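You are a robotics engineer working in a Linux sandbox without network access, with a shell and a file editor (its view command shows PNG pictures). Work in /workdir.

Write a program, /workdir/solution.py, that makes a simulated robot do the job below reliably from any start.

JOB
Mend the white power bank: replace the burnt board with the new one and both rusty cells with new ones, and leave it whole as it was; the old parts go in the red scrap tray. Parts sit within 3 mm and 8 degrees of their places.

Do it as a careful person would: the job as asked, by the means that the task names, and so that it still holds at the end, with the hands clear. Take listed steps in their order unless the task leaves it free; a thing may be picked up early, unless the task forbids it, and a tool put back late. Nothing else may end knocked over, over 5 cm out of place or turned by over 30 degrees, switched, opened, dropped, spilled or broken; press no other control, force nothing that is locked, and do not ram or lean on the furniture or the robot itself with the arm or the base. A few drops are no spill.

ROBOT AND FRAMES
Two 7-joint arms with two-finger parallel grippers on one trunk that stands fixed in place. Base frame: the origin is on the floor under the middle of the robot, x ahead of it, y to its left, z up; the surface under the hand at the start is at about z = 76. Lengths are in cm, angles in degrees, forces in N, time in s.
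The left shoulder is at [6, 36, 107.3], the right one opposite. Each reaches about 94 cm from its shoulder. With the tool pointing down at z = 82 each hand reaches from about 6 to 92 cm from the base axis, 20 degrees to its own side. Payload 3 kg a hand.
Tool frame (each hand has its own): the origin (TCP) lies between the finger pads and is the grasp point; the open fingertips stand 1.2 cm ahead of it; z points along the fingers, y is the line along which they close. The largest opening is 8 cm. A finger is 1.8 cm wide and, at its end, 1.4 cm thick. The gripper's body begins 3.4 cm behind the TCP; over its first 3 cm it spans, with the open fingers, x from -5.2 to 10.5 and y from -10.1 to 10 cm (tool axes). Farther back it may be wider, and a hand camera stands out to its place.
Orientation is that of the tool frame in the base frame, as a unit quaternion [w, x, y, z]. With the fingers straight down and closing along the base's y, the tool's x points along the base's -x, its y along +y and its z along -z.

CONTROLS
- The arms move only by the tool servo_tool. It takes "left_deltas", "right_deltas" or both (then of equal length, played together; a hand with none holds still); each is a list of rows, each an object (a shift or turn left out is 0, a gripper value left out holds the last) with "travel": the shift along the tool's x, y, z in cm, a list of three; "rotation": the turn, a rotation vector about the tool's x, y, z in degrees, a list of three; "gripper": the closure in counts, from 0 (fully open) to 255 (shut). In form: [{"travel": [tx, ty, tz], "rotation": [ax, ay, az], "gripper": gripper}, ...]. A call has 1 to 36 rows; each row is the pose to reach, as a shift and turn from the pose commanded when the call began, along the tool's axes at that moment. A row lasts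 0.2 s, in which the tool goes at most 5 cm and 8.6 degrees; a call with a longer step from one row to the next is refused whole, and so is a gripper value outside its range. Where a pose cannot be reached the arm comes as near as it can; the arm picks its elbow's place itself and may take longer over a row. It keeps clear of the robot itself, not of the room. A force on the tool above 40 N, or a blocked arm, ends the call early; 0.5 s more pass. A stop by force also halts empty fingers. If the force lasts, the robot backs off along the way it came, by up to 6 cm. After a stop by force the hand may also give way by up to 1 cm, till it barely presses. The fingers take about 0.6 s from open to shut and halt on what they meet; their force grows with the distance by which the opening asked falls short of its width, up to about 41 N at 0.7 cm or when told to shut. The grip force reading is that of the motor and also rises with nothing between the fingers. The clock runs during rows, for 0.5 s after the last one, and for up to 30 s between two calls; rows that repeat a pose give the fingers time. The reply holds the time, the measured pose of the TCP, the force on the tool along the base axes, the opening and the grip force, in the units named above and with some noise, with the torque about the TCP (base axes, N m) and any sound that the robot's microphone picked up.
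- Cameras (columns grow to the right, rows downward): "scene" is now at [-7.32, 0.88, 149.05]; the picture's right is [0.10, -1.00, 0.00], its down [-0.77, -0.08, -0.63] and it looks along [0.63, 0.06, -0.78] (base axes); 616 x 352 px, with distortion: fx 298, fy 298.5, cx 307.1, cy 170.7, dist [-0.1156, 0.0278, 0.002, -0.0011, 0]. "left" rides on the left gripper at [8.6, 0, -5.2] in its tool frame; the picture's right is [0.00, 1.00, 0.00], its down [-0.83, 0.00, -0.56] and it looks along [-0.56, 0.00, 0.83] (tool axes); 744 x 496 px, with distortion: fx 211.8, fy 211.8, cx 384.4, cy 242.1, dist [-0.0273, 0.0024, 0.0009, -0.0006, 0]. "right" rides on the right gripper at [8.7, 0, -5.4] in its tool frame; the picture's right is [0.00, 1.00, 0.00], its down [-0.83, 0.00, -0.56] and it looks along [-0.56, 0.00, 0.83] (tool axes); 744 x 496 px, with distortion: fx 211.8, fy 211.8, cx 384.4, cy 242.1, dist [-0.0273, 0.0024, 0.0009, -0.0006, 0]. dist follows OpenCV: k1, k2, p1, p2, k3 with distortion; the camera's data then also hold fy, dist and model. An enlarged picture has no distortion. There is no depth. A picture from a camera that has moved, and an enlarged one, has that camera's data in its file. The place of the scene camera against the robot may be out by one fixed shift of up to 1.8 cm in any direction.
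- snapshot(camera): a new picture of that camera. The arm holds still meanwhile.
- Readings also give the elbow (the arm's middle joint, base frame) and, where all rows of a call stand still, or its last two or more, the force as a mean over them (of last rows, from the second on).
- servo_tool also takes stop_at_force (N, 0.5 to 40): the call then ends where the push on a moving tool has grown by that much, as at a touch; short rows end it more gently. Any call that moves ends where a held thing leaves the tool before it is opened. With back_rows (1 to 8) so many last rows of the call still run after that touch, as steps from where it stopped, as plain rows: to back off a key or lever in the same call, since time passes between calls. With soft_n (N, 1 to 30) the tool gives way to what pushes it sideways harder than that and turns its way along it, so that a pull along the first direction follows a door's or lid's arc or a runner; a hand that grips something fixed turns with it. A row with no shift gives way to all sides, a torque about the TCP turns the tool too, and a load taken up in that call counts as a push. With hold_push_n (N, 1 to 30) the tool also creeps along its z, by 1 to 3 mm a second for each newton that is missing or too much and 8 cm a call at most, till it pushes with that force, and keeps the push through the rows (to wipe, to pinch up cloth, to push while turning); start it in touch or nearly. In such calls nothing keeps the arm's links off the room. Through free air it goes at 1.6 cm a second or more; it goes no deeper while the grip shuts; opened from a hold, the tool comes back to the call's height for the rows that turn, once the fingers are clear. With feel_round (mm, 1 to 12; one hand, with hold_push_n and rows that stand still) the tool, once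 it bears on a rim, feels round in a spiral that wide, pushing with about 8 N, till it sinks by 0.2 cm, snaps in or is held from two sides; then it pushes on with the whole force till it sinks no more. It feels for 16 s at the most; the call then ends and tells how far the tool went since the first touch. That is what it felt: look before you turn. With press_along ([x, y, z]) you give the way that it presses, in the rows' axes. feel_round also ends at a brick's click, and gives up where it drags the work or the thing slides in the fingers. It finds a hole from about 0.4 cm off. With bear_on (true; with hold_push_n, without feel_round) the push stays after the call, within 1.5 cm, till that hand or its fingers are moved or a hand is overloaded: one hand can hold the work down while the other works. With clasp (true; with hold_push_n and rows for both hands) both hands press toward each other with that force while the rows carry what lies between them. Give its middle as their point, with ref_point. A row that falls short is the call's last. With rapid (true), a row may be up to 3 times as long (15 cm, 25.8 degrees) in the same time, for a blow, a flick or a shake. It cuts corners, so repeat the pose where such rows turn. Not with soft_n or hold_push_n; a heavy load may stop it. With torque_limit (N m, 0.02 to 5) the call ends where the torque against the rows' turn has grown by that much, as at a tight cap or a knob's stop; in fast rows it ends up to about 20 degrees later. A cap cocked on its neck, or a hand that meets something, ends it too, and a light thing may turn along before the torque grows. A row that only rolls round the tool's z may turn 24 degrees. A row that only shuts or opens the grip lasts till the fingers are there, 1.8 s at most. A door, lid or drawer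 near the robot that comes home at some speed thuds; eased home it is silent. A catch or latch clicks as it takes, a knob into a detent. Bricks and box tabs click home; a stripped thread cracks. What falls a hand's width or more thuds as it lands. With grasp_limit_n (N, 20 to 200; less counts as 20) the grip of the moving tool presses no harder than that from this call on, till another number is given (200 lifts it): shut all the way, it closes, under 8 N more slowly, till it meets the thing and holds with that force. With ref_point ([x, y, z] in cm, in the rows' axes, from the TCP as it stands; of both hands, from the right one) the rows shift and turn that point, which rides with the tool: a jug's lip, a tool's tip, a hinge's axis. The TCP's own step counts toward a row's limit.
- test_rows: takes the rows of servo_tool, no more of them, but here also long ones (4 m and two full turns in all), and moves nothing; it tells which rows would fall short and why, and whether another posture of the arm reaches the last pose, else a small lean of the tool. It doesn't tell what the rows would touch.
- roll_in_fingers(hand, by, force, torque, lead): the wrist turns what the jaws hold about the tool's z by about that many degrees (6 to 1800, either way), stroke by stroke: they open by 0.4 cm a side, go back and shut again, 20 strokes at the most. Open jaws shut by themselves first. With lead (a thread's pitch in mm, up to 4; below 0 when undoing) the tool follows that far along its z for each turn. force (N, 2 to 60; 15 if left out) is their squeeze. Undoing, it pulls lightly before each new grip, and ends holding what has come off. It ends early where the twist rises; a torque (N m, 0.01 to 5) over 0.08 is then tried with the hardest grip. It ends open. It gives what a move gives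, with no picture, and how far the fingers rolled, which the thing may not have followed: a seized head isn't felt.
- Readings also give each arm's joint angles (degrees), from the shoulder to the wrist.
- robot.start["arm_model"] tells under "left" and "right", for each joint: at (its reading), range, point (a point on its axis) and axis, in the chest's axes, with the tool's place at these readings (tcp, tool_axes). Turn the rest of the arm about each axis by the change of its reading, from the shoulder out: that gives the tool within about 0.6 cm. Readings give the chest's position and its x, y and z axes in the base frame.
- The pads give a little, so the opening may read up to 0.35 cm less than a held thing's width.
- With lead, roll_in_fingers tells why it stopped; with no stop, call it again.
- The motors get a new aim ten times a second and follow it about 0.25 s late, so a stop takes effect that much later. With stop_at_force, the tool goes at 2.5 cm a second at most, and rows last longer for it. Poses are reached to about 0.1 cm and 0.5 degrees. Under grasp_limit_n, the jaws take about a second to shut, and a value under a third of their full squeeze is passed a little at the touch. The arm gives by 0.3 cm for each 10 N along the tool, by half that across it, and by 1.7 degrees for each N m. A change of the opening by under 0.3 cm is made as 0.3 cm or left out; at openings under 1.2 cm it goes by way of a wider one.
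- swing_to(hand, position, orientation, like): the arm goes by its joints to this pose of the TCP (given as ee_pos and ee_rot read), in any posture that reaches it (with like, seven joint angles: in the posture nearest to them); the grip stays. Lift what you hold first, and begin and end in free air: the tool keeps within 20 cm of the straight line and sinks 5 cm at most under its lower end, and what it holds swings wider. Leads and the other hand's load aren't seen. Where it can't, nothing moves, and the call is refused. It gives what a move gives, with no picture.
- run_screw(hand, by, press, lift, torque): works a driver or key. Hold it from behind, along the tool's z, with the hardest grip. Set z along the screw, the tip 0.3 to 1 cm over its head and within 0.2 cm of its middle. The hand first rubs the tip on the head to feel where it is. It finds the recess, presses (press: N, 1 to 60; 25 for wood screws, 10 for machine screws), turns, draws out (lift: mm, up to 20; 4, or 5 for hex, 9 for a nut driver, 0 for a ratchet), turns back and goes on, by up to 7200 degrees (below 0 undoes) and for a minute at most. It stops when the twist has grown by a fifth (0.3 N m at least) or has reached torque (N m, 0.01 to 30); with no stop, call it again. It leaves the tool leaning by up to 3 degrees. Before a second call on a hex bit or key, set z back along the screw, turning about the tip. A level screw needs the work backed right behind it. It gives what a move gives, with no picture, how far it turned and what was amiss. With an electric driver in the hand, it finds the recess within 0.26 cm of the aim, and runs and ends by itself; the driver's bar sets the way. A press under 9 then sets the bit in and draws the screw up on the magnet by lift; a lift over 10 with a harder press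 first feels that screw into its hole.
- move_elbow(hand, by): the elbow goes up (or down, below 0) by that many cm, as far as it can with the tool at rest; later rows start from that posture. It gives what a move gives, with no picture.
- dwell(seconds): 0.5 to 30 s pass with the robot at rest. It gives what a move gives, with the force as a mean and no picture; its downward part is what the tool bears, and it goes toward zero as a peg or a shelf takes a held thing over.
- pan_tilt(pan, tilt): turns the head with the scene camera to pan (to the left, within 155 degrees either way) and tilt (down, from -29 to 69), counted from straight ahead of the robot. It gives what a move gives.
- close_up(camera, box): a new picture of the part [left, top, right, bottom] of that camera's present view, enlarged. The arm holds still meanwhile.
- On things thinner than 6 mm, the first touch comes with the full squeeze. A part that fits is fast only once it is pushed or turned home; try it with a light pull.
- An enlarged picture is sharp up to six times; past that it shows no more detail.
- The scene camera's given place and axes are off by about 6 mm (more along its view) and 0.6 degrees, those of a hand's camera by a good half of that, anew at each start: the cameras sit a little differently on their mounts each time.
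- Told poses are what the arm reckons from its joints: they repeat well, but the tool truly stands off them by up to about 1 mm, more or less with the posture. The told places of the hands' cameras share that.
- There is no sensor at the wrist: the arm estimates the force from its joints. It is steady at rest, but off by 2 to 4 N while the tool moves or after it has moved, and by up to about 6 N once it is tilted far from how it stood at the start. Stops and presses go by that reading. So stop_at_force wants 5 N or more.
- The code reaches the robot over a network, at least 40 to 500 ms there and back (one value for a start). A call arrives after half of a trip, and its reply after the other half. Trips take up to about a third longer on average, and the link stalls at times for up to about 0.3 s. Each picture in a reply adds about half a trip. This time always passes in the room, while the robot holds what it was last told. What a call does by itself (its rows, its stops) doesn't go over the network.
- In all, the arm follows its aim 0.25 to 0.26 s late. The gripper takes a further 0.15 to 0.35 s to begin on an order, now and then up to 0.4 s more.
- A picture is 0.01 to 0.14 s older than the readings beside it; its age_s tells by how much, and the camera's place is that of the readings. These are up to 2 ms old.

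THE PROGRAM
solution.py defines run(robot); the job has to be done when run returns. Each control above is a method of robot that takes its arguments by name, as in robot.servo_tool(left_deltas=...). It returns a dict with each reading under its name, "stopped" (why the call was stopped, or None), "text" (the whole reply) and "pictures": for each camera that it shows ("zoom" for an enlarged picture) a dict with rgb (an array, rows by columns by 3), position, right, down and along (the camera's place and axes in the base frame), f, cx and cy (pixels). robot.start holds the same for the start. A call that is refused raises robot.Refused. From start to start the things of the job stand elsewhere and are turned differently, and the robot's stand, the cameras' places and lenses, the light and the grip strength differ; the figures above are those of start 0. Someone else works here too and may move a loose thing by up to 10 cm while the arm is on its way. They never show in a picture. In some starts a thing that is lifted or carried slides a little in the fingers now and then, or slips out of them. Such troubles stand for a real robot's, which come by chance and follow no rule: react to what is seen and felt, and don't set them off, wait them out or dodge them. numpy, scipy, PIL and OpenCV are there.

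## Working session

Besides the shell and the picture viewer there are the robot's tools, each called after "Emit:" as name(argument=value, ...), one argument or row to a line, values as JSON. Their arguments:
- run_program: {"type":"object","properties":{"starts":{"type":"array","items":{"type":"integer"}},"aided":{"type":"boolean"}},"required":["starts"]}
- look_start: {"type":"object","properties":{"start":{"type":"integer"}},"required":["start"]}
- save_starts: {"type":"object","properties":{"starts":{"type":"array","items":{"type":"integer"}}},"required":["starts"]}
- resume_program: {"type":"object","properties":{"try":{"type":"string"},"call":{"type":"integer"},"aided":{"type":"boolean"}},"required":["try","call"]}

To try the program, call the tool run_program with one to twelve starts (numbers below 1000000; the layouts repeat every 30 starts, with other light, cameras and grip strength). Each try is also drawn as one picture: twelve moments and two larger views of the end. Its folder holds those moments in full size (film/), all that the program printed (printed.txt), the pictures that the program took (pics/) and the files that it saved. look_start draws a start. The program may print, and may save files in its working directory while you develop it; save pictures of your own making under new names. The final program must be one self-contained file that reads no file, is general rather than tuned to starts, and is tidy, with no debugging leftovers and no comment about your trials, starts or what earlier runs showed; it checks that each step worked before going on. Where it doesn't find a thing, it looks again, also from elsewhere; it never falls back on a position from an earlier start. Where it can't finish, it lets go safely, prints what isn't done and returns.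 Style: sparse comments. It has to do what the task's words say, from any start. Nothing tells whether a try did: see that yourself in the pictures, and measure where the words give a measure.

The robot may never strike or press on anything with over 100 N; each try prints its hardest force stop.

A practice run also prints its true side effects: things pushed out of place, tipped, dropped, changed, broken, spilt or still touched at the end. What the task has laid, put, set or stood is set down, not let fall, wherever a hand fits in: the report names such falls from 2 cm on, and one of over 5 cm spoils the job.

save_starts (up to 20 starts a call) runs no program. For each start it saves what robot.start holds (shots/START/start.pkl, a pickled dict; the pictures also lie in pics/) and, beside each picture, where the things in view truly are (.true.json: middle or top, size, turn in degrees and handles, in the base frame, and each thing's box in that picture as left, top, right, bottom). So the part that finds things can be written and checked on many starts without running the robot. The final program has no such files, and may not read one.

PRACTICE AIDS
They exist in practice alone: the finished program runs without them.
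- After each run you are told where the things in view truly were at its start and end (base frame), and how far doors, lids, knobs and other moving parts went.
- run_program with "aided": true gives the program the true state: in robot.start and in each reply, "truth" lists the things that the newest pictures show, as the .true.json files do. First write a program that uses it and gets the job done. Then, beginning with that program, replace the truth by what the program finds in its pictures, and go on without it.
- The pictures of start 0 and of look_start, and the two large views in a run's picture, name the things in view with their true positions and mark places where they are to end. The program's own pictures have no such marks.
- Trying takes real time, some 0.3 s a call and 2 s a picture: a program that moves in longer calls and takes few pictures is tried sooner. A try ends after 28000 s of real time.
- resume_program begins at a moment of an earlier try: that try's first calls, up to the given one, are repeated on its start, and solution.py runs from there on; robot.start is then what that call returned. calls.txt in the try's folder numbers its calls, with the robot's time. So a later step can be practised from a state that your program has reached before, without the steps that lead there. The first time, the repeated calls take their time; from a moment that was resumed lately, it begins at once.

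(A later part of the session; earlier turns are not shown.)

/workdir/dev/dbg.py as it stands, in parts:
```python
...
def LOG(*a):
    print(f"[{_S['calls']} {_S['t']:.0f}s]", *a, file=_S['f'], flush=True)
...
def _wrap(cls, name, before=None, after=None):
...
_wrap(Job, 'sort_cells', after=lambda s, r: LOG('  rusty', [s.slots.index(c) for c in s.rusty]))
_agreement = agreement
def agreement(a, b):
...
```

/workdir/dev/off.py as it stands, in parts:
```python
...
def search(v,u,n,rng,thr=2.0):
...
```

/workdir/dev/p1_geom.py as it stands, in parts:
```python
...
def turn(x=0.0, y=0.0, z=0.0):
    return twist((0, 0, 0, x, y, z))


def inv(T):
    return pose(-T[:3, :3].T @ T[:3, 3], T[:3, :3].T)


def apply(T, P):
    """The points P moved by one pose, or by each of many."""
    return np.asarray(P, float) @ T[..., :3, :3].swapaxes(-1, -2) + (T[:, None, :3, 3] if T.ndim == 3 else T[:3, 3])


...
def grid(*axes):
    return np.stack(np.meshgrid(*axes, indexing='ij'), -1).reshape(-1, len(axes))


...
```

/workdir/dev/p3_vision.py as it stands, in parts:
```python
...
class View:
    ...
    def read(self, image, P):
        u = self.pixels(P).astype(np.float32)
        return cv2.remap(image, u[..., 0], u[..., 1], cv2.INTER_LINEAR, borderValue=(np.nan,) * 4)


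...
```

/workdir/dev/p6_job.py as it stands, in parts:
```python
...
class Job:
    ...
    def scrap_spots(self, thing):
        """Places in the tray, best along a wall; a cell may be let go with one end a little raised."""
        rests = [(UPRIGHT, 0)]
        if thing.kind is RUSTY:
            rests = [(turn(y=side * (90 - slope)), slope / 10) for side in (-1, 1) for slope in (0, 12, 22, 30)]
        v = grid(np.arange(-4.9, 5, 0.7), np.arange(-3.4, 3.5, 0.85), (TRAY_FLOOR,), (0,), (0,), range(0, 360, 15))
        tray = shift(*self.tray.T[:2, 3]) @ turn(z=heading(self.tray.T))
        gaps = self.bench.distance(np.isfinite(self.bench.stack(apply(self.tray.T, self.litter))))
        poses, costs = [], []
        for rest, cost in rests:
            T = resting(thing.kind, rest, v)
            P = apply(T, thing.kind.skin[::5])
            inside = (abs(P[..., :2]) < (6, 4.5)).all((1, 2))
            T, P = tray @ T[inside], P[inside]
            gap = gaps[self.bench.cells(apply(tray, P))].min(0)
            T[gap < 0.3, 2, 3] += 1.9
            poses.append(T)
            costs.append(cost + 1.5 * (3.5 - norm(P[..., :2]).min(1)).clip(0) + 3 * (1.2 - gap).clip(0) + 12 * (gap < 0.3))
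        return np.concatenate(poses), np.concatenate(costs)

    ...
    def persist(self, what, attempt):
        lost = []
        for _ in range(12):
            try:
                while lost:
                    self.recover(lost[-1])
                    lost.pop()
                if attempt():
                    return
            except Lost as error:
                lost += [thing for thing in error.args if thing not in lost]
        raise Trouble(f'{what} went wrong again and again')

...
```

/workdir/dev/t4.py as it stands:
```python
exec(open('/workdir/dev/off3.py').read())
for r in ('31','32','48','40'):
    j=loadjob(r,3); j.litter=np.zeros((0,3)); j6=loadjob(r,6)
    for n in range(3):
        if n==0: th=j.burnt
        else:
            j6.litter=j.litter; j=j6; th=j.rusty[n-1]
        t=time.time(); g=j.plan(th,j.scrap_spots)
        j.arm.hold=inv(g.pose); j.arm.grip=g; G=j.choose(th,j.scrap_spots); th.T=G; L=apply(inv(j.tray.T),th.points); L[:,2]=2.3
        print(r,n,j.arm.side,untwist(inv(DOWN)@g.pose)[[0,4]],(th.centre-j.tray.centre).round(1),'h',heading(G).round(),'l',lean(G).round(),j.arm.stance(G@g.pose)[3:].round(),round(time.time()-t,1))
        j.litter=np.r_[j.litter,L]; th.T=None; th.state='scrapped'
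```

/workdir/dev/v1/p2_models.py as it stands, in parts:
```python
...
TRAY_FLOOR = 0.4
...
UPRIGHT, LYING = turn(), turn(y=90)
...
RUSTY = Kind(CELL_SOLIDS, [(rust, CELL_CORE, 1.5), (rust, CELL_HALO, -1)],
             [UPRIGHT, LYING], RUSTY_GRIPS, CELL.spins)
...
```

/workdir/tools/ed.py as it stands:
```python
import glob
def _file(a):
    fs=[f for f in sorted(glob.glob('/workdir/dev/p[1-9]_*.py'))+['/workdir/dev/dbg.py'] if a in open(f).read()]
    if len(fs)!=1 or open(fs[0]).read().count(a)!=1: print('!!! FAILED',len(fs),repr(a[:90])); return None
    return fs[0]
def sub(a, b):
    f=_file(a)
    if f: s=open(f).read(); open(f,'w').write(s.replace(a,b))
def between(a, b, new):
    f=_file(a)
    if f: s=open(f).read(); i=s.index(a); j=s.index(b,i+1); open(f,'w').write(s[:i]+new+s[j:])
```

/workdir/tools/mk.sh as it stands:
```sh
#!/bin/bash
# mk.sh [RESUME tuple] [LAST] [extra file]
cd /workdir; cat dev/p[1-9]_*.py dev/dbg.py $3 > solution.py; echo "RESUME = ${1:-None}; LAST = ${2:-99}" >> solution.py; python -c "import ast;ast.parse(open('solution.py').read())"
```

```bash
cd /workdir && python - <<'E'
exec(open('/workdir/tools/ed.py').read())
sub('''        rests = [(UPRIGHT, 0)]
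        if thing.kind is RUSTY:
            rests = [(turn(y=side * (90 - slope)), slope / 10) for side in (-1, 1) for slope in (0, 12, 22, 30)]
        v = grid(np.arange(-4.9, 5, 0.7), np.arange(-3.4, 3.5, 0.85), (TRAY_FLOOR,), (0,), (0,), range(0, 360, 15))
''','''        rests, headings = [(UPRIGHT, 0)], range(0, 360, 90)
        if thing.kind is RUSTY:
            rests = [(turn(y=side * (90 - slope)), slope / 10) for side in (-1, 1) for slope in (0, 12, 22, 30)]
            headings = range(0, 360, 15)
        v = grid(np.arange(-4.9, 5, 0.7), np.arange(-3.4, 3.5, 0.85), (TRAY_FLOOR,), (0,), (0,), headings)
''')
sub("for _ in range(12):\n            try:","for _ in range(8):\n            try:")
sub("_agreement = agreement","""_wrap(Job, 'button_up', after=lambda s, r, t, v: LOG('  button_up', r, apply(inv(t.T), v.T[:3, 3])))
_agreement = agreement""")
E
python dev/t4.py | grep " 0 "; tools/mk.sh
cat > tools/sm.py <<'E'
import sys,re,glob
# one compact paragraph for each run
for r in sys.argv[1:]:
    for d in (sorted(glob.glob(f'/workdir/runs/{r}_start*')) if re.fullmatch(r'0\d\d',r) else [sorted(glob.glob(f'/workdir/runs/*_start{r}'))[-1]]):
        L=open(d+'/log.txt').read().split('\n'); out=[]; k=0; npl={}
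        for l in L:
            m=re.search(r'STEP (\d+)',l)
            if m: k=int(m[1]); continue
            b=re.sub(r'^\[(\d+) \d+s\] *',r'@\1 ',l); b=re.sub(r' +',' ',b).replace('array','').replace('[ ','[')
            m=re.search(r'share (\S+)',l); s=re.search(r'lower short (\S+)',l); p=re.search(r' plan ',l)
            if p: npl[k]=npl.get(k,0)+1
            bad=(m and float(m[1])<0.5) or re.search(r'LOST|RECOVER|Trouble:|Error|hold False|seated False|choose None|camera False|feel_round|test_rows|traces|button_up|Refused',l) \
                or (s and abs(float(s[1]))>0.3 and k!=13) or ('STOP' in l and not re.search(r'heard: (pop|snap)|STOP: None \[\]',l) and not ("'stop_at_force': 6" in l and 'as much as was asked' in l and 'heard' not in l)) or (p and npl[k]>1) or (' find ' in l and k>0)
            if bad: out.append(f'  s{k} '+re.sub(r'stopped in (row \d+) \(\w+ hand\): the force on the tool changed by as much as was asked;.*?(\[)',r'touch \1 \2',b)[:190])
        print('==',d.split('/')[-1],'last step',k,L[-2][:14],'snap' if any('snap' in l for l in L) else 'NO SNAP'); print('\n'.join(out[:int(40)]))
E
```

```text
31 0 left [-0.  0.] [ 0.  -2.1 -0.2] h 0.0 l 0.0 [ 0. -0.  0.] 0.4
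32 0 right [-0. -0.] [ 0.  -2.8 -0.2] h -180.0 l 0.0 [ 0. -0.  0.] 0.5
48 0 left [-0.  0.] [ 0.  -2.1 -0.2] h 0.0 l 0.0 [ 0. -0.  0.] 0.4
40 0 left [-0. -0.] [-0.   2.1 -0.2] h -180.0 l 0.0 [ 0. -0.  0.] 0.5
```

Emit:
run_program(
  starts=[48,40,31,54,59,46,49,34],
  aided=true,
)

```text
start 48: the program ran to its end; ended at 827 s after 515 calls; force stops 0; side effects: none; picture: runs/022_start48/film.png
truly, at the start (base frame, cm): green cell middle [37.7, -9.7, 79.2], turned 145.0 degrees; green cell middle [42.2, -11.7, 76.9], turned 92.0 degrees; new board middle [61.8, -7.6, 76.6], turned 107.0 degrees; white outer shell middle [50.0, 11.0, 83.5], turned -90.0 degrees; burnt board middle [50.0, 11.0, 86.4], turned -90.0 degrees; scrap top [50.0, 29.5, 76.4], turned -90.0 degrees; red scrap tray middle [50.0, 29.5, 77.2], turned -90.0 degrees; warming plate key middle [68.6, 30.2, 79.3], slid to -0.0 (shut 0.0, open 0.2); new parts stand middle [50.0, -4.7, 76.7], turned -90.0 degrees; warming plate dial middle [68.0, 35.8, 79.1], turned to -90.0 degrees (shut -90.0, open 90.0); blue bench vice middle [50.9, 11.0, 78.0], turned -90.0 degrees; alcohol dish middle [69.0, -13.0, 84.4], slid to -0.0 (shut 0.0, open 0.7); cell charger key middle [70.2, 14.7, 78.6], slid to -0.0 (shut 0.0, open 0.2); warming plate middle [75.3, 38.0, 79.7], turned -90.0 degrees; tool pot middle [69.5, 6.2, 80.9], turned 90.0 degrees; cell charger middle [75.3, 18.0, 77.4], turned -90.0 degrees
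truly, at the end (base frame, cm): green cell middle [50.0, 10.0, 82.0], turned 127.0 degrees; green cell middle [50.0, 14.2, 82.0], turned 115.0 degrees; new board middle [50.0, 10.9, 86.4], turned -90.0 degrees; white outer shell middle [50.0, 11.0, 83.6], turned -90.0 degrees; burnt board middle [50.0, 32.2, 77.0], turned 1.0 degrees; rusty cell middle [49.5, 35.5, 77.3], turned -95.0 degrees; rusty cell middle [48.9, 25.0, 77.3], turned 91.0 degrees; scrap top [50.0, 30.1, 76.4], turned -89.0 degrees; red scrap tray middle [50.0, 30.1, 77.2], turned -89.0 degrees; warming plate dial middle [68.0, 35.8, 79.1], turned to -90.0 degrees (shut -90.0, open 90.0); ultraviolet lamp box key middle [68.7, 58.0, 77.9], slid to -0.0 (shut 0.0, open 0.2); warming plate key middle [68.6, 30.2, 79.3], slid to -0.0 (shut 0.0, open 0.2); flex cable end middle [68.5, -66.0, 77.9], turned to -0.0 degrees (shut -100.0, open 100.0); warming plate middle [75.3, 38.0, 79.7], turned -90.0 degrees; blue back cover middle [71.5, -35.1, 76.1], turned -2.0 degrees; ultraviolet box lid middle [75.1, 65.0, 82.1], turned to -0.0 degrees (shut 0.0, open 100.0)
truly, parts that move: warming plate key slides from 0 (shut) to 2 (open) mm: -0 at the start, -0 to -0 on the way, -0 at the end; warming plate dial turns from -90 (shut) to 90 (open) degrees: -90 at the start, -90 to -90 on the way, -90 at the end; alcohol dish slides from 0 (shut) to 7 (open) mm: -0 at the start, -0 to -0 on the way, -0 at the end; cell charger key slides from 0 (shut) to 2 (open) mm: -0 at the start, -0 to -0 on the way, -0 at the end; ultraviolet lamp box key slides from 0 (shut) to 2 (open) mm: -0 at the start, -0 to -0 on the way, -0 at the end; screen cleaner spray trigger turns from 0 (shut) to 20 (open) degrees: -0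 at the start, -0 to -0 on the way, -0 at the end; flex cable end turns from -100 (shut) to 100 (open) degrees: -0 at the start, -0 to -0 on the way, -0 at the end; ultraviolet box lid turns from 0 (shut) to 100 (open) degrees: -0 at the start, -0 to -0 on the way, -0 at the end
Stopped: the shell is not to be found. Not done: putting the shell back, pressing the shell home.

start 40: the program ran to its end; ended at 472 s after 296 calls; force stops 0; side effects: none; picture: runs/022_start40/film.png
truly, at the start (base frame, cm): green cell middle [59.7, -11.6, 79.2], turned 15.0 degrees; green cell middle [40.4, -12.6, 79.2], turned -56.0 degrees; new board middle [62.5, -21.8, 76.6], turned -98.0 degrees; white outer shell middle [50.0, 1.0, 83.5], turned -90.0 degrees; burnt board middle [50.0, 1.0, 86.4], turned -90.0 degrees; scrap top [50.0, 19.5, 76.4], turned -90.0 degrees; alcohol dish middle [69.0, -23.0, 84.4], slid to -0.0 (shut 0.0, open 0.7); red scrap tray middle [50.0, 19.5, 77.2], turned -90.0 degrees; warming plate dial middle [68.0, 25.8, 79.1], turned to -90.0 degrees (shut -90.0, open 90.0); warming plate key middle [68.6, 20.2, 79.3], slid to -0.0 (shut 0.0, open 0.2); alcohol dispenser middle [69.0, -23.0, 79.7], turned 90.0 degrees; blue bench vice middle [50.9, 1.0, 78.0], turned -90.0 degrees; warming plate middle [75.3, 28.0, 79.7], turned -90.0 degrees; screen cleaner spray trigger middle [83.6, -2.5, 94.0], turned to -0.0 degrees (shut 0.0, open 20.0); cell charger key middle [70.2, 4.7, 78.6], slid to -0.0 (shut 0.0, open 0.2); glue tin lid middle [69.0, -13.0, 77.7], turned 90.0 degrees
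truly, at the end (base frame, cm): green cell middle [50.0, 0.0, 82.0], turned 28.0 degrees; green cell middle [50.0, 2.1, 82.0], turned -90.0 degrees; green cell middle [50.0, 4.2, 82.0], turned -45.0 degrees; green cell middle [50.0, -2.1, 82.0], turned -90.0 degrees; orange cell spacer middle [50.0, 1.1, 85.6], turned -90.0 degrees; new board middle [62.5, -21.8, 76.6], turned -98.0 degrees; white outer shell middle [36.1, 5.0, 79.8], turned -90.0 degrees; burnt board middle [49.8, 21.5, 77.0], turned 0.0 degrees; rusty cell middle [51.0, 14.9, 77.3], turned -91.0 degrees; rusty cell middle [50.5, 24.5, 77.3], turned -90.0 degrees; scrap top [49.9, 19.4, 76.4], turned -90.0 degrees; ultraviolet lamp box key middle [68.7, 48.0, 77.9], slid to -0.0 (shut 0.0, open 0.2); ultraviolet box lid middle [75.1, 55.0, 82.1], turned to -0.0 degrees (shut 0.0, open 100.0); red scrap tray middle [49.9, 19.4, 77.2], turned -90.0 degrees; blue back cover middle [71.5, -45.1, 76.1], turned -2.0 degrees; alcohol dish middle [69.0, -23.0, 84.4], slid to -0.0 (shut 0.0, open 0.7)
truly, parts that move: alcohol dish slides from 0 (shut) to 7 (open) mm: -0 at the start, -0 to -0 on the way, -0 at the end; warming plate dial turns from -90 (shut) to 90 (open) degrees: -90 at the start, -90 to -90 on the way, -90 at the end; warming plate key slides from 0 (shut) to 2 (open) mm: -0 at the start, -0 to -0 on the way, -0 at the end; screen cleaner spray trigger turns from 0 (shut) to 20 (open) degrees: -0 at the start, -0 to -0 on the way, -0 at the end; cell charger key slides from 0 (shut) to 2 (open) mm: -0 at the start, -0 to -0 on the way, -0 at the end; ultraviolet lamp box key slides from 0 (shut) to 2 (open) mm: -0 at the start, -0 to -0 on the way, -0 at the end; ultraviolet box lid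 turns from 0 (shut) to 100 (open) degrees: -0 at the start, -0 to -0 on the way, -0 at the end
Stopped: there is no way to take the new board. Not done: fitting the new board, putting the shell back, pressing the shell home.

start 31: the program ran to its end; ended at 726 s after 427 calls; force stops 0; side effects: none; picture: runs/022_start31/film.png
truly, at the start (base frame, cm): green cell middle [37.0, -19.6, 79.2], turned -151.0 degrees; green cell middle [60.7, -10.4, 79.2], turned 21.0 degrees; new board middle [45.2, -22.9, 77.5], turned -137.0 degrees; white outer shell middle [50.0, 6.0, 83.5], turned -90.0 degrees; burnt board middle [50.0, 6.0, 86.4], turned -90.0 degrees; scrap top [50.0, 24.5, 76.4], turned -90.0 degrees; alcohol dish middle [69.0, -18.0, 84.4], slid to -0.0 (shut 0.0, open 0.7); alcohol dispenser middle [69.0, -18.0, 79.7], turned 90.0 degrees; red scrap tray middle [50.0, 24.5, 77.2], turned -90.0 degrees; screen cleaner spray trigger middle [83.6, 2.5, 94.0], turned to -0.0 degrees (shut 0.0, open 20.0); glue tin lid middle [69.0, -8.0, 77.7], turned 90.0 degrees; tin of ultraviolet glue middle [69.0, -8.0, 77.0], turned 90.0 degrees; warming plate key middle [68.6, 25.2, 79.3], slid to -0.0 (shut 0.0, open 0.2); glue brush middle [77.0, -12.1, 76.6], turned 96.0 degrees; warming plate dial middle [68.0, 30.8, 79.1], turned to -90.0 degrees (shut -90.0, open 90.0); screen cleaner spray middle [80.5, 2.5, 87.2], turned -180.0 degrees
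truly, at the end (base frame, cm): green cell middle [50.0, 5.0, 82.0], turned -171.0 degrees; green cell middle [50.0, 9.1, 82.0], turned 25.0 degrees; new board middle [50.0, 6.0, 86.4], turned -90.0 degrees; white outer shell middle [50.0, 6.1, 83.6], turned -90.0 degrees; burnt board middle [49.9, 22.4, 77.0], turned 0.0 degrees; rusty cell middle [50.1, 28.8, 77.3], turned -105.0 degrees; rusty cell middle [48.6, 20.2, 77.3], turned -89.0 degrees; scrap top [50.0, 24.4, 76.4], turned -90.0 degrees; red scrap tray middle [50.0, 24.4, 77.2], turned -90.0 degrees; ultraviolet lamp box key middle [68.7, 53.0, 77.9], slid to -0.0 (shut 0.0, open 0.2); warming plate dial middle [68.0, 30.8, 79.1], turned to -90.0 degrees (shut -90.0, open 90.0); ultraviolet box lid middle [75.1, 60.0, 82.1], turned to -0.0 degrees (shut 0.0, open 100.0); blue back cover middle [71.5, -40.1, 76.1], turned -2.0 degrees; warming plate key middle [68.6, 25.2, 79.3], slid to -0.0 (shut 0.0, open 0.2)
truly, parts that move: alcohol dish slides from 0 (shut) to 7 (open) mm: -0 at the start, -0 to -0 on the way, -0 at the end; screen cleaner spray trigger turns from 0 (shut) to 20 (open) degrees: -0 at the start, -0 to -0 on the way, -0 at the end; warming plate key slides from 0 (shut) to 2 (open) mm: -0 at the start, -0 to -0 on the way, -0 at the end; warming plate dial turns from -90 (shut) to 90 (open) degrees: -90 at the start, -90 to -90 on the way, -90 at the end; ultraviolet lamp box key slides from 0 (shut) to 2 (open) mm: -0 at the start, -0 to -0 on the way, -0 at the end; ultraviolet box lid turns from 0 (shut) to 100 (open) degrees: -0 at the start, -0 to -0 on the way, -0 at the end; cell charger key slides from 0 (shut) to 2 (open) mm: -0 at the start, -0 to -0 on the way, -0 at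 the end
Stopped: the shell is not to be found. Not done: putting the shell back, pressing the shell home.

start 54: the program ran to its end; ended at 887 s after 612 calls; force stops 0; side effects: none; picture: runs/022_start54/film.png
truly, at the start (base frame, cm): green cell middle [35.2, -19.9, 76.9], turned 90.0 degrees; green cell middle [58.7, -22.8, 79.2], turned -23.0 degrees; new board middle [41.1, -30.6, 77.6], turned 137.0 degrees; white outer shell middle [50.0, -4.0, 83.5], turned -90.0 degrees; burnt board middle [50.0, -4.0, 86.4], turned -90.0 degrees; scrap top [50.0, 14.5, 76.4], turned -90.0 degrees; alcohol dish middle [69.0, -28.0, 84.4], slid to -0.0 (shut 0.0, open 0.7); new parts stand middle [44.1, -25.9, 76.7], turned -92.0 degrees; warming plate dial middle [68.0, 20.8, 79.1], turned to -90.0 degrees (shut -90.0, open 90.0); warming plate key middle [68.6, 15.2, 79.3], slid to -0.0 (shut 0.0, open 0.2); red scrap tray middle [50.0, 14.5, 77.2], turned -90.0 degrees; alcohol dispenser middle [69.0, -28.0, 79.7], turned 90.0 degrees; warming plate middle [75.3, 23.0, 79.7], turned -90.0 degrees; glue tin lid middle [69.0, -18.0, 77.7], turned 90.0 degrees; tin of ultraviolet glue middle [69.0, -18.0, 77.0], turned 90.0 degrees; blue bench vice middle [50.9, -4.0, 78.0], turned -90.0 degrees
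truly, at the end (base frame, cm): green cell middle [50.0, -5.0, 82.0], turned 160.0 degrees; green cell middle [50.0, -0.9, 82.0], turned 59.0 degrees; new board middle [50.0, -4.0, 86.4], turned -90.0 degrees; white outer shell middle [50.0, -4.0, 83.6], turned -90.0 degrees; burnt board middle [50.0, 12.3, 77.0], turned 180.0 degrees; rusty cell middle [50.3, 9.3, 77.3], turned 93.0 degrees; rusty cell middle [50.0, 18.8, 77.3], turned -105.0 degrees; scrap top [50.0, 14.3, 76.4], turned -90.0 degrees; new parts stand middle [44.2, -25.8, 76.7], turned -92.0 degrees; ultraviolet lamp box key middle [68.7, 43.0, 77.9], slid to -0.0 (shut 0.0, open 0.2); alcohol dish middle [69.0, -28.0, 84.4], slid to -0.0 (shut 0.0, open 0.7); ultraviolet box lid middle [75.1, 50.0, 82.1], turned to -0.0 degrees (shut 0.0, open 100.0); blue back cover middle [71.5, -50.1, 76.1], turned -2.0 degrees; alcohol dispenser middle [69.0, -28.0, 79.7], turned 90.0 degrees; ultraviolet lamp box middle [75.3, 50.0, 78.8], turned -90.0 degrees
truly, parts that move: alcohol dish slides from 0 (shut) to 7 (open) mm: -0 at the start, -0 to -0 on the way, -0 at the end; warming plate dial turns from -90 (shut) to 90 (open) degrees: -90 at the start, -90 to -90 on the way, -90 at the end; warming plate key slides from 0 (shut) to 2 (open) mm: -0 at the start, -0 to -0 on the way, -0 at the end; ultraviolet lamp box key slides from 0 (shut) to 2 (open) mm: -0 at the start, -0 to -0 on the way, -0 at the end; screen cleaner spray trigger turns from 0 (shut) to 20 (open) degrees: -0 at the start, -0 to -0 on the way, -0 at the end; ultraviolet box lid turns from 0 (shut) to 100 (open) degrees: -0 at the start, -0 to -0 on the way, -0 at the end; cell charger key slides from 0 (shut) to 2 (open) mm: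 -0 at the start, -0 to -0 on the way, -0 at the end
Stopped: the shell is not to be found. Not done: putting the shell back, pressing the shell home.

start 59: the program ran to its end; ended at 235 s after 153 calls; force stops 0; side effects: none; picture: runs/022_start59/film.png
truly, at the start (base frame, cm): green cell middle [54.6, 1.2, 76.9], turned -149.0 degrees; green cell middle [70.5, -9.0, 79.2], turned 53.0 degrees; new board middle [49.2, -1.6, 76.6], turned 125.0 degrees; white outer shell middle [60.0, 11.0, 83.5], turned -90.0 degrees; burnt board middle [60.0, 11.0, 86.4], turned -90.0 degrees; scrap top [60.0, 29.5, 76.4], turned -90.0 degrees; alcohol dish middle [79.0, -13.0, 84.4], slid to -0.0 (shut 0.0, open 0.7); alcohol dispenser middle [79.0, -13.0, 79.7], turned 90.0 degrees; new parts stand middle [60.9, -9.6, 76.7], turned -92.0 degrees; red scrap tray middle [60.0, 29.5, 77.2], turned -90.0 degrees; glue tin lid middle [79.0, -3.0, 77.7], turned 90.0 degrees; tin of ultraviolet glue middle [79.0, -3.0, 77.0], turned 90.0 degrees; glue brush middle [87.0, -7.1, 76.6], turned 96.0 degrees; tool pot middle [79.5, 6.2, 80.9], turned 90.0 degrees; blue back cover middle [81.5, -35.1, 76.1], turned -2.0 degrees; blue bench vice middle [60.9, 11.0, 78.0], turned -90.0 degrees
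truly, at the end (base frame, cm): green cell middle [54.6, 1.2, 76.9], turned -149.0 degrees; green cell middle [59.9, 12.1, 82.0], turned -90.0 degrees; green cell middle [70.5, -9.0, 79.2], turned 53.0 degrees; green cell middle [59.9, 7.9, 82.0], turned -90.0 degrees; orange cell spacer middle [46.0, 15.0, 76.7], turned -90.0 degrees; new board middle [49.2, -1.6, 76.6], turned 125.0 degrees; white outer shell middle [50.0, -19.0, 79.8], turned -90.0 degrees; burnt board middle [60.0, 32.5, 77.0], turned 0.0 degrees; rusty cell middle [59.6, 34.4, 77.3], turned 88.0 degrees; rusty cell middle [60.7, 25.2, 77.3], turned -105.0 degrees; scrap top [60.0, 29.7, 76.4], turned -90.0 degrees; red scrap tray middle [60.0, 29.7, 77.2], turned -90.0 degrees
truly, parts that move: alcohol dish slides from 0 (shut) to 7 (open) mm: -0 at the start, -0 to -0 on the way, -0 at the end; screen cleaner spray trigger turns from 0 (shut) to 20 (open) degrees: -0 at the start, -0 to -0 on the way, -0 at the end; cell charger key slides from 0 (shut) to 2 (open) mm: -0 at the start, -0 to -0 on the way, -0 at the end; warming plate dial turns from -90 (shut) to 90 (open) degrees: -90 at the start, -90 to -90 on the way, -90 at the end; warming plate key slides from 0 (shut) to 2 (open) mm: -0 at the start, -0 to -0 on the way, -0 at the end; ultraviolet lamp box key slides from 0 (shut) to 2 (open) mm: -0 at the start, -0 to -0 on the way, -0 at the end; ultraviolet box lid turns from 0 (shut) to 100 (open) degrees: -0 at the start, -0 to -0 on the way, -0 at the end
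Stopped: there is no way to take the new cell. Not done: fitting the first new cell, fitting the second new cell, putting the spacer back, fitting the new board, putting the shell back, pressing the shell home.

start 46: the program ran to its end; ended at 729 s after 450 calls; force stops 0; side effects: none; picture: runs/022_start46/film.png
truly, at the start (base frame, cm): green cell middle [73.8, 9.0, 79.2], turned 163.0 degrees; green cell middle [48.1, 3.4, 79.2], turned -87.0 degrees; new board middle [58.3, -10.3, 77.4], turned -17.0 degrees; white outer shell middle [60.0, 6.0, 83.5], turned -90.0 degrees; burnt board middle [60.0, 6.0, 86.4], turned -90.0 degrees; scrap top [60.0, 24.5, 76.4], turned -90.0 degrees; new parts stand middle [61.6, -15.3, 76.7], turned -113.0 degrees; alcohol dish middle [79.0, -18.0, 84.4], slid to -0.0 (shut 0.0, open 0.7); blue bench vice middle [60.9, 6.0, 78.0], turned -90.0 degrees; red scrap tray middle [60.0, 24.5, 77.2], turned -90.0 degrees; alcohol dispenser middle [79.0, -18.0, 79.7], turned 90.0 degrees; warming plate dial middle [78.0, 30.8, 79.1], turned to -90.0 degrees (shut -90.0, open 90.0); glue tin lid middle [79.0, -8.0, 77.7], turned 90.0 degrees; tin of ultraviolet glue middle [79.0, -8.0, 77.0], turned 90.0 degrees; tool pot middle [79.5, 1.2, 80.9], turned 90.0 degrees; warming plate key middle [78.6, 25.2, 79.3], slid to -0.0 (shut 0.0, open 0.2)
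truly, at the end (base frame, cm): green cell middle [60.0, 5.0, 82.0], turned -110.0 degrees; green cell middle [60.0, 9.2, 82.0], turned -137.0 degrees; orange cell spacer middle [60.0, 6.1, 85.6], turned -90.0 degrees; new board middle [60.1, 6.0, 86.4], turned -90.0 degrees; white outer shell middle [60.0, 6.0, 83.5], turned -90.0 degrees; burnt board middle [59.9, 26.6, 77.0], turned 0.0 degrees; rusty cell middle [60.8, 20.2, 77.3], turned 75.0 degrees; rusty cell middle [59.6, 29.4, 77.3], turned 90.0 degrees; scrap top [60.0, 24.6, 76.4], turned -90.0 degrees; red scrap tray middle [60.0, 24.6, 77.2], turned -90.0 degrees
truly, parts that move: alcohol dish slides from 0 (shut) to 7 (open) mm: -0 at the start, -0 to -0 on the way, -0 at the end; warming plate dial turns from -90 (shut) to 90 (open) degrees: -90 at the start, -90 to -90 on the way, -90 at the end; warming plate key slides from 0 (shut) to 2 (open) mm: -0 at the start, -0 to -0 on the way, -0 at the end; cell charger key slides from 0 (shut) to 2 (open) mm: -0 at the start, -0 to -0 on the way, -0 at the end; screen cleaner spray trigger turns from 0 (shut) to 20 (open) degrees: -0 at the start, -0 to -0 on the way, -0 at the end; ultraviolet lamp box key slides from 0 (shut) to 2 (open) mm: -0 at the start, -0 to -0 on the way, -0 at the end; ultraviolet box lid turns from 0 (shut) to 100 (open) degrees: -0 at the start, -0 to -0 on the way, -0 at the end
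The power bank is mended and the old parts are in the scrap tray.

start 49: the program ran to its end; ended at 1504 s after 903 calls; force stops 0; side effects: none; picture: runs/022_start49/film.png
truly, at the start (base frame, cm): green cell middle [60.7, -25.2, 79.6], turned -51.0 degrees; green cell middle [72.5, -8.0, 79.2], turned 54.0 degrees; new board middle [49.3, -24.5, 76.6], turned 179.0 degrees; white outer shell middle [60.0, -4.0, 83.5], turned -90.0 degrees; burnt board middle [60.0, -4.0, 86.4], turned -90.0 degrees; scrap top [60.0, 14.5, 76.4], turned -90.0 degrees; new parts stand middle [62.5, -25.8, 76.7], turned -90.0 degrees; alcohol dish middle [79.0, -28.0, 84.4], slid to -0.0 (shut 0.0, open 0.7); alcohol dispenser middle [79.0, -28.0, 79.7], turned 90.0 degrees; red scrap tray middle [60.0, 14.5, 77.2], turned -90.0 degrees; blue bench vice middle [60.9, -4.0, 78.0], turned -90.0 degrees; glue tin lid middle [79.0, -18.0, 77.7], turned 90.0 degrees; tin of ultraviolet glue middle [79.0, -18.0, 77.0], turned 90.0 degrees; warming plate dial middle [78.0, 20.8, 79.1], turned to -90.0 degrees (shut -90.0, open 90.0); tool pot middle [79.5, -8.8, 80.9], turned 90.0 degrees; warming plate key middle [78.6, 15.2, 79.3], slid to -0.0 (shut 0.0, open 0.2)
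truly, at the end (base frame, cm): green cell middle [60.0, -0.9, 82.0], turned -45.0 degrees; green cell middle [60.0, -5.1, 82.0], turned -26.0 degrees; new board middle [60.0, -3.9, 86.4], turned -90.0 degrees; white outer shell middle [60.0, -4.0, 83.6], turned -90.0 degrees; burnt board middle [59.9, 12.3, 77.0], turned 0.0 degrees; rusty cell middle [59.6, 18.5, 77.3], turned -105.0 degrees; rusty cell middle [59.6, 10.0, 77.3], turned -90.0 degrees; scrap top [60.0, 14.4, 76.4], turned -90.0 degrees; new parts stand middle [62.5, -25.8, 76.7], turned -90.0 degrees
truly, parts that move: alcohol dish slides from 0 (shut) to 7 (open) mm: -0 at the start, -0 to -0 on the way, -0 at the end; warming plate dial turns from -90 (shut) to 90 (open) degrees: -90 at the start, -90 to -90 on the way, -90 at the end; warming plate key slides from 0 (shut) to 2 (open) mm: -0 at the start, -0 to -0 on the way, -0 at the end; screen cleaner spray trigger turns from 0 (shut) to 20 (open) degrees: -0 at the start, -0 to -0 on the way, -0 at the end; cell charger key slides from 0 (shut) to 2 (open) mm: -0 at the start, -0 to -0 on the way, -0 at the end; ultraviolet lamp box key slides from 0 (shut) to 2 (open) mm: -0 at the start, -0 to -0 on the way, -0 at the end; ultraviolet box lid turns from 0 (shut) to 100 (open) degrees: -0 at the start, -0 to -0 on the way, -0 at the end
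Stopped: fitting the shell went wrong again and again. Not done: putting the shell back, pressing the shell home.

start 34: the program ran to its end; ended at 573 s after 306 calls; force stops 0; side effects: none; picture: runs/022_start34/film.png
truly, at the start (base frame, cm): green cell middle [71.9, 6.9, 79.2], turned 153.0 degrees; green cell middle [48.6, 5.2, 79.2], turned 30.0 degrees; new board middle [65.1, -20.1, 77.5], turned 177.0 degrees; white outer shell middle [60.0, 1.0, 83.5], turned -90.0 degrees; burnt board middle [60.0, 1.0, 86.4], turned -90.0 degrees; scrap top [60.0, 19.5, 76.4], turned -90.0 degrees; new parts stand middle [58.3, -17.3, 76.7], turned -97.0 degrees; alcohol dish middle [79.0, -23.0, 84.4], slid to -0.0 (shut 0.0, open 0.7); blue bench vice middle [60.9, 1.0, 78.0], turned -90.0 degrees; glue tin lid middle [79.0, -13.0, 77.7], turned 90.0 degrees; alcohol dispenser middle [79.0, -23.0, 79.7], turned 90.0 degrees; tool pot middle [79.5, -3.8, 80.9], turned 90.0 degrees; tin of ultraviolet glue middle [79.0, -13.0, 77.0], turned 90.0 degrees; red scrap tray middle [60.0, 19.5, 77.2], turned -90.0 degrees; screen cleaner spray trigger middle [93.6, -2.5, 94.0], turned to -0.0 degrees (shut 0.0, open 20.0); cell charger key middle [80.2, 4.7, 78.6], slid to -0.0 (shut 0.0, open 0.2)
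truly, at the end (base frame, cm): green cell middle [60.0, 0.0, 82.0], turned 100.0 degrees; green cell middle [59.9, 4.3, 82.0], turned 12.0 degrees; orange cell spacer middle [60.0, 1.1, 85.6], turned -90.0 degrees; new board middle [60.1, 1.1, 86.4], turned -90.0 degrees; white outer shell middle [60.0, 1.0, 83.5], turned -90.0 degrees; burnt board middle [60.0, 21.7, 77.0], turned 0.0 degrees; rusty cell middle [60.9, 14.9, 77.3], turned -105.0 degrees; rusty cell middle [59.4, 24.6, 77.3], turned 87.0 degrees; scrap top [60.0, 19.8, 76.4], turned -90.0 degrees
truly, parts that move: alcohol dish slides from 0 (shut) to 7 (open) mm: -0 at the start, -0 to -0 on the way, -0 at the end; screen cleaner spray trigger turns from 0 (shut) to 20 (open) degrees: -0 at the start, -0 to -0 on the way, -0 at the end; cell charger key slides from 0 (shut) to 2 (open) mm: -0 at the start, -0 to -0 on the way, -0 at the end; warming plate key slides from 0 (shut) to 2 (open) mm: -0 at the start, -0 to -0 on the way, -0 at the end; warming plate dial turns from -90 (shut) to 90 (open) degrees: -90 at the start, -90 to -90 on the way, -90 at the end; ultraviolet lamp box key slides from 0 (shut) to 2 (open) mm: -0 at the start, -0 to -0 on the way, -0 at the end; ultraviolet box lid turns from 0 (shut) to 100 (open) degrees: -0 at the start, -0 to -0 on the way, -0 at the end
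The power bank is mended and the old parts are in the scrap tray.
```

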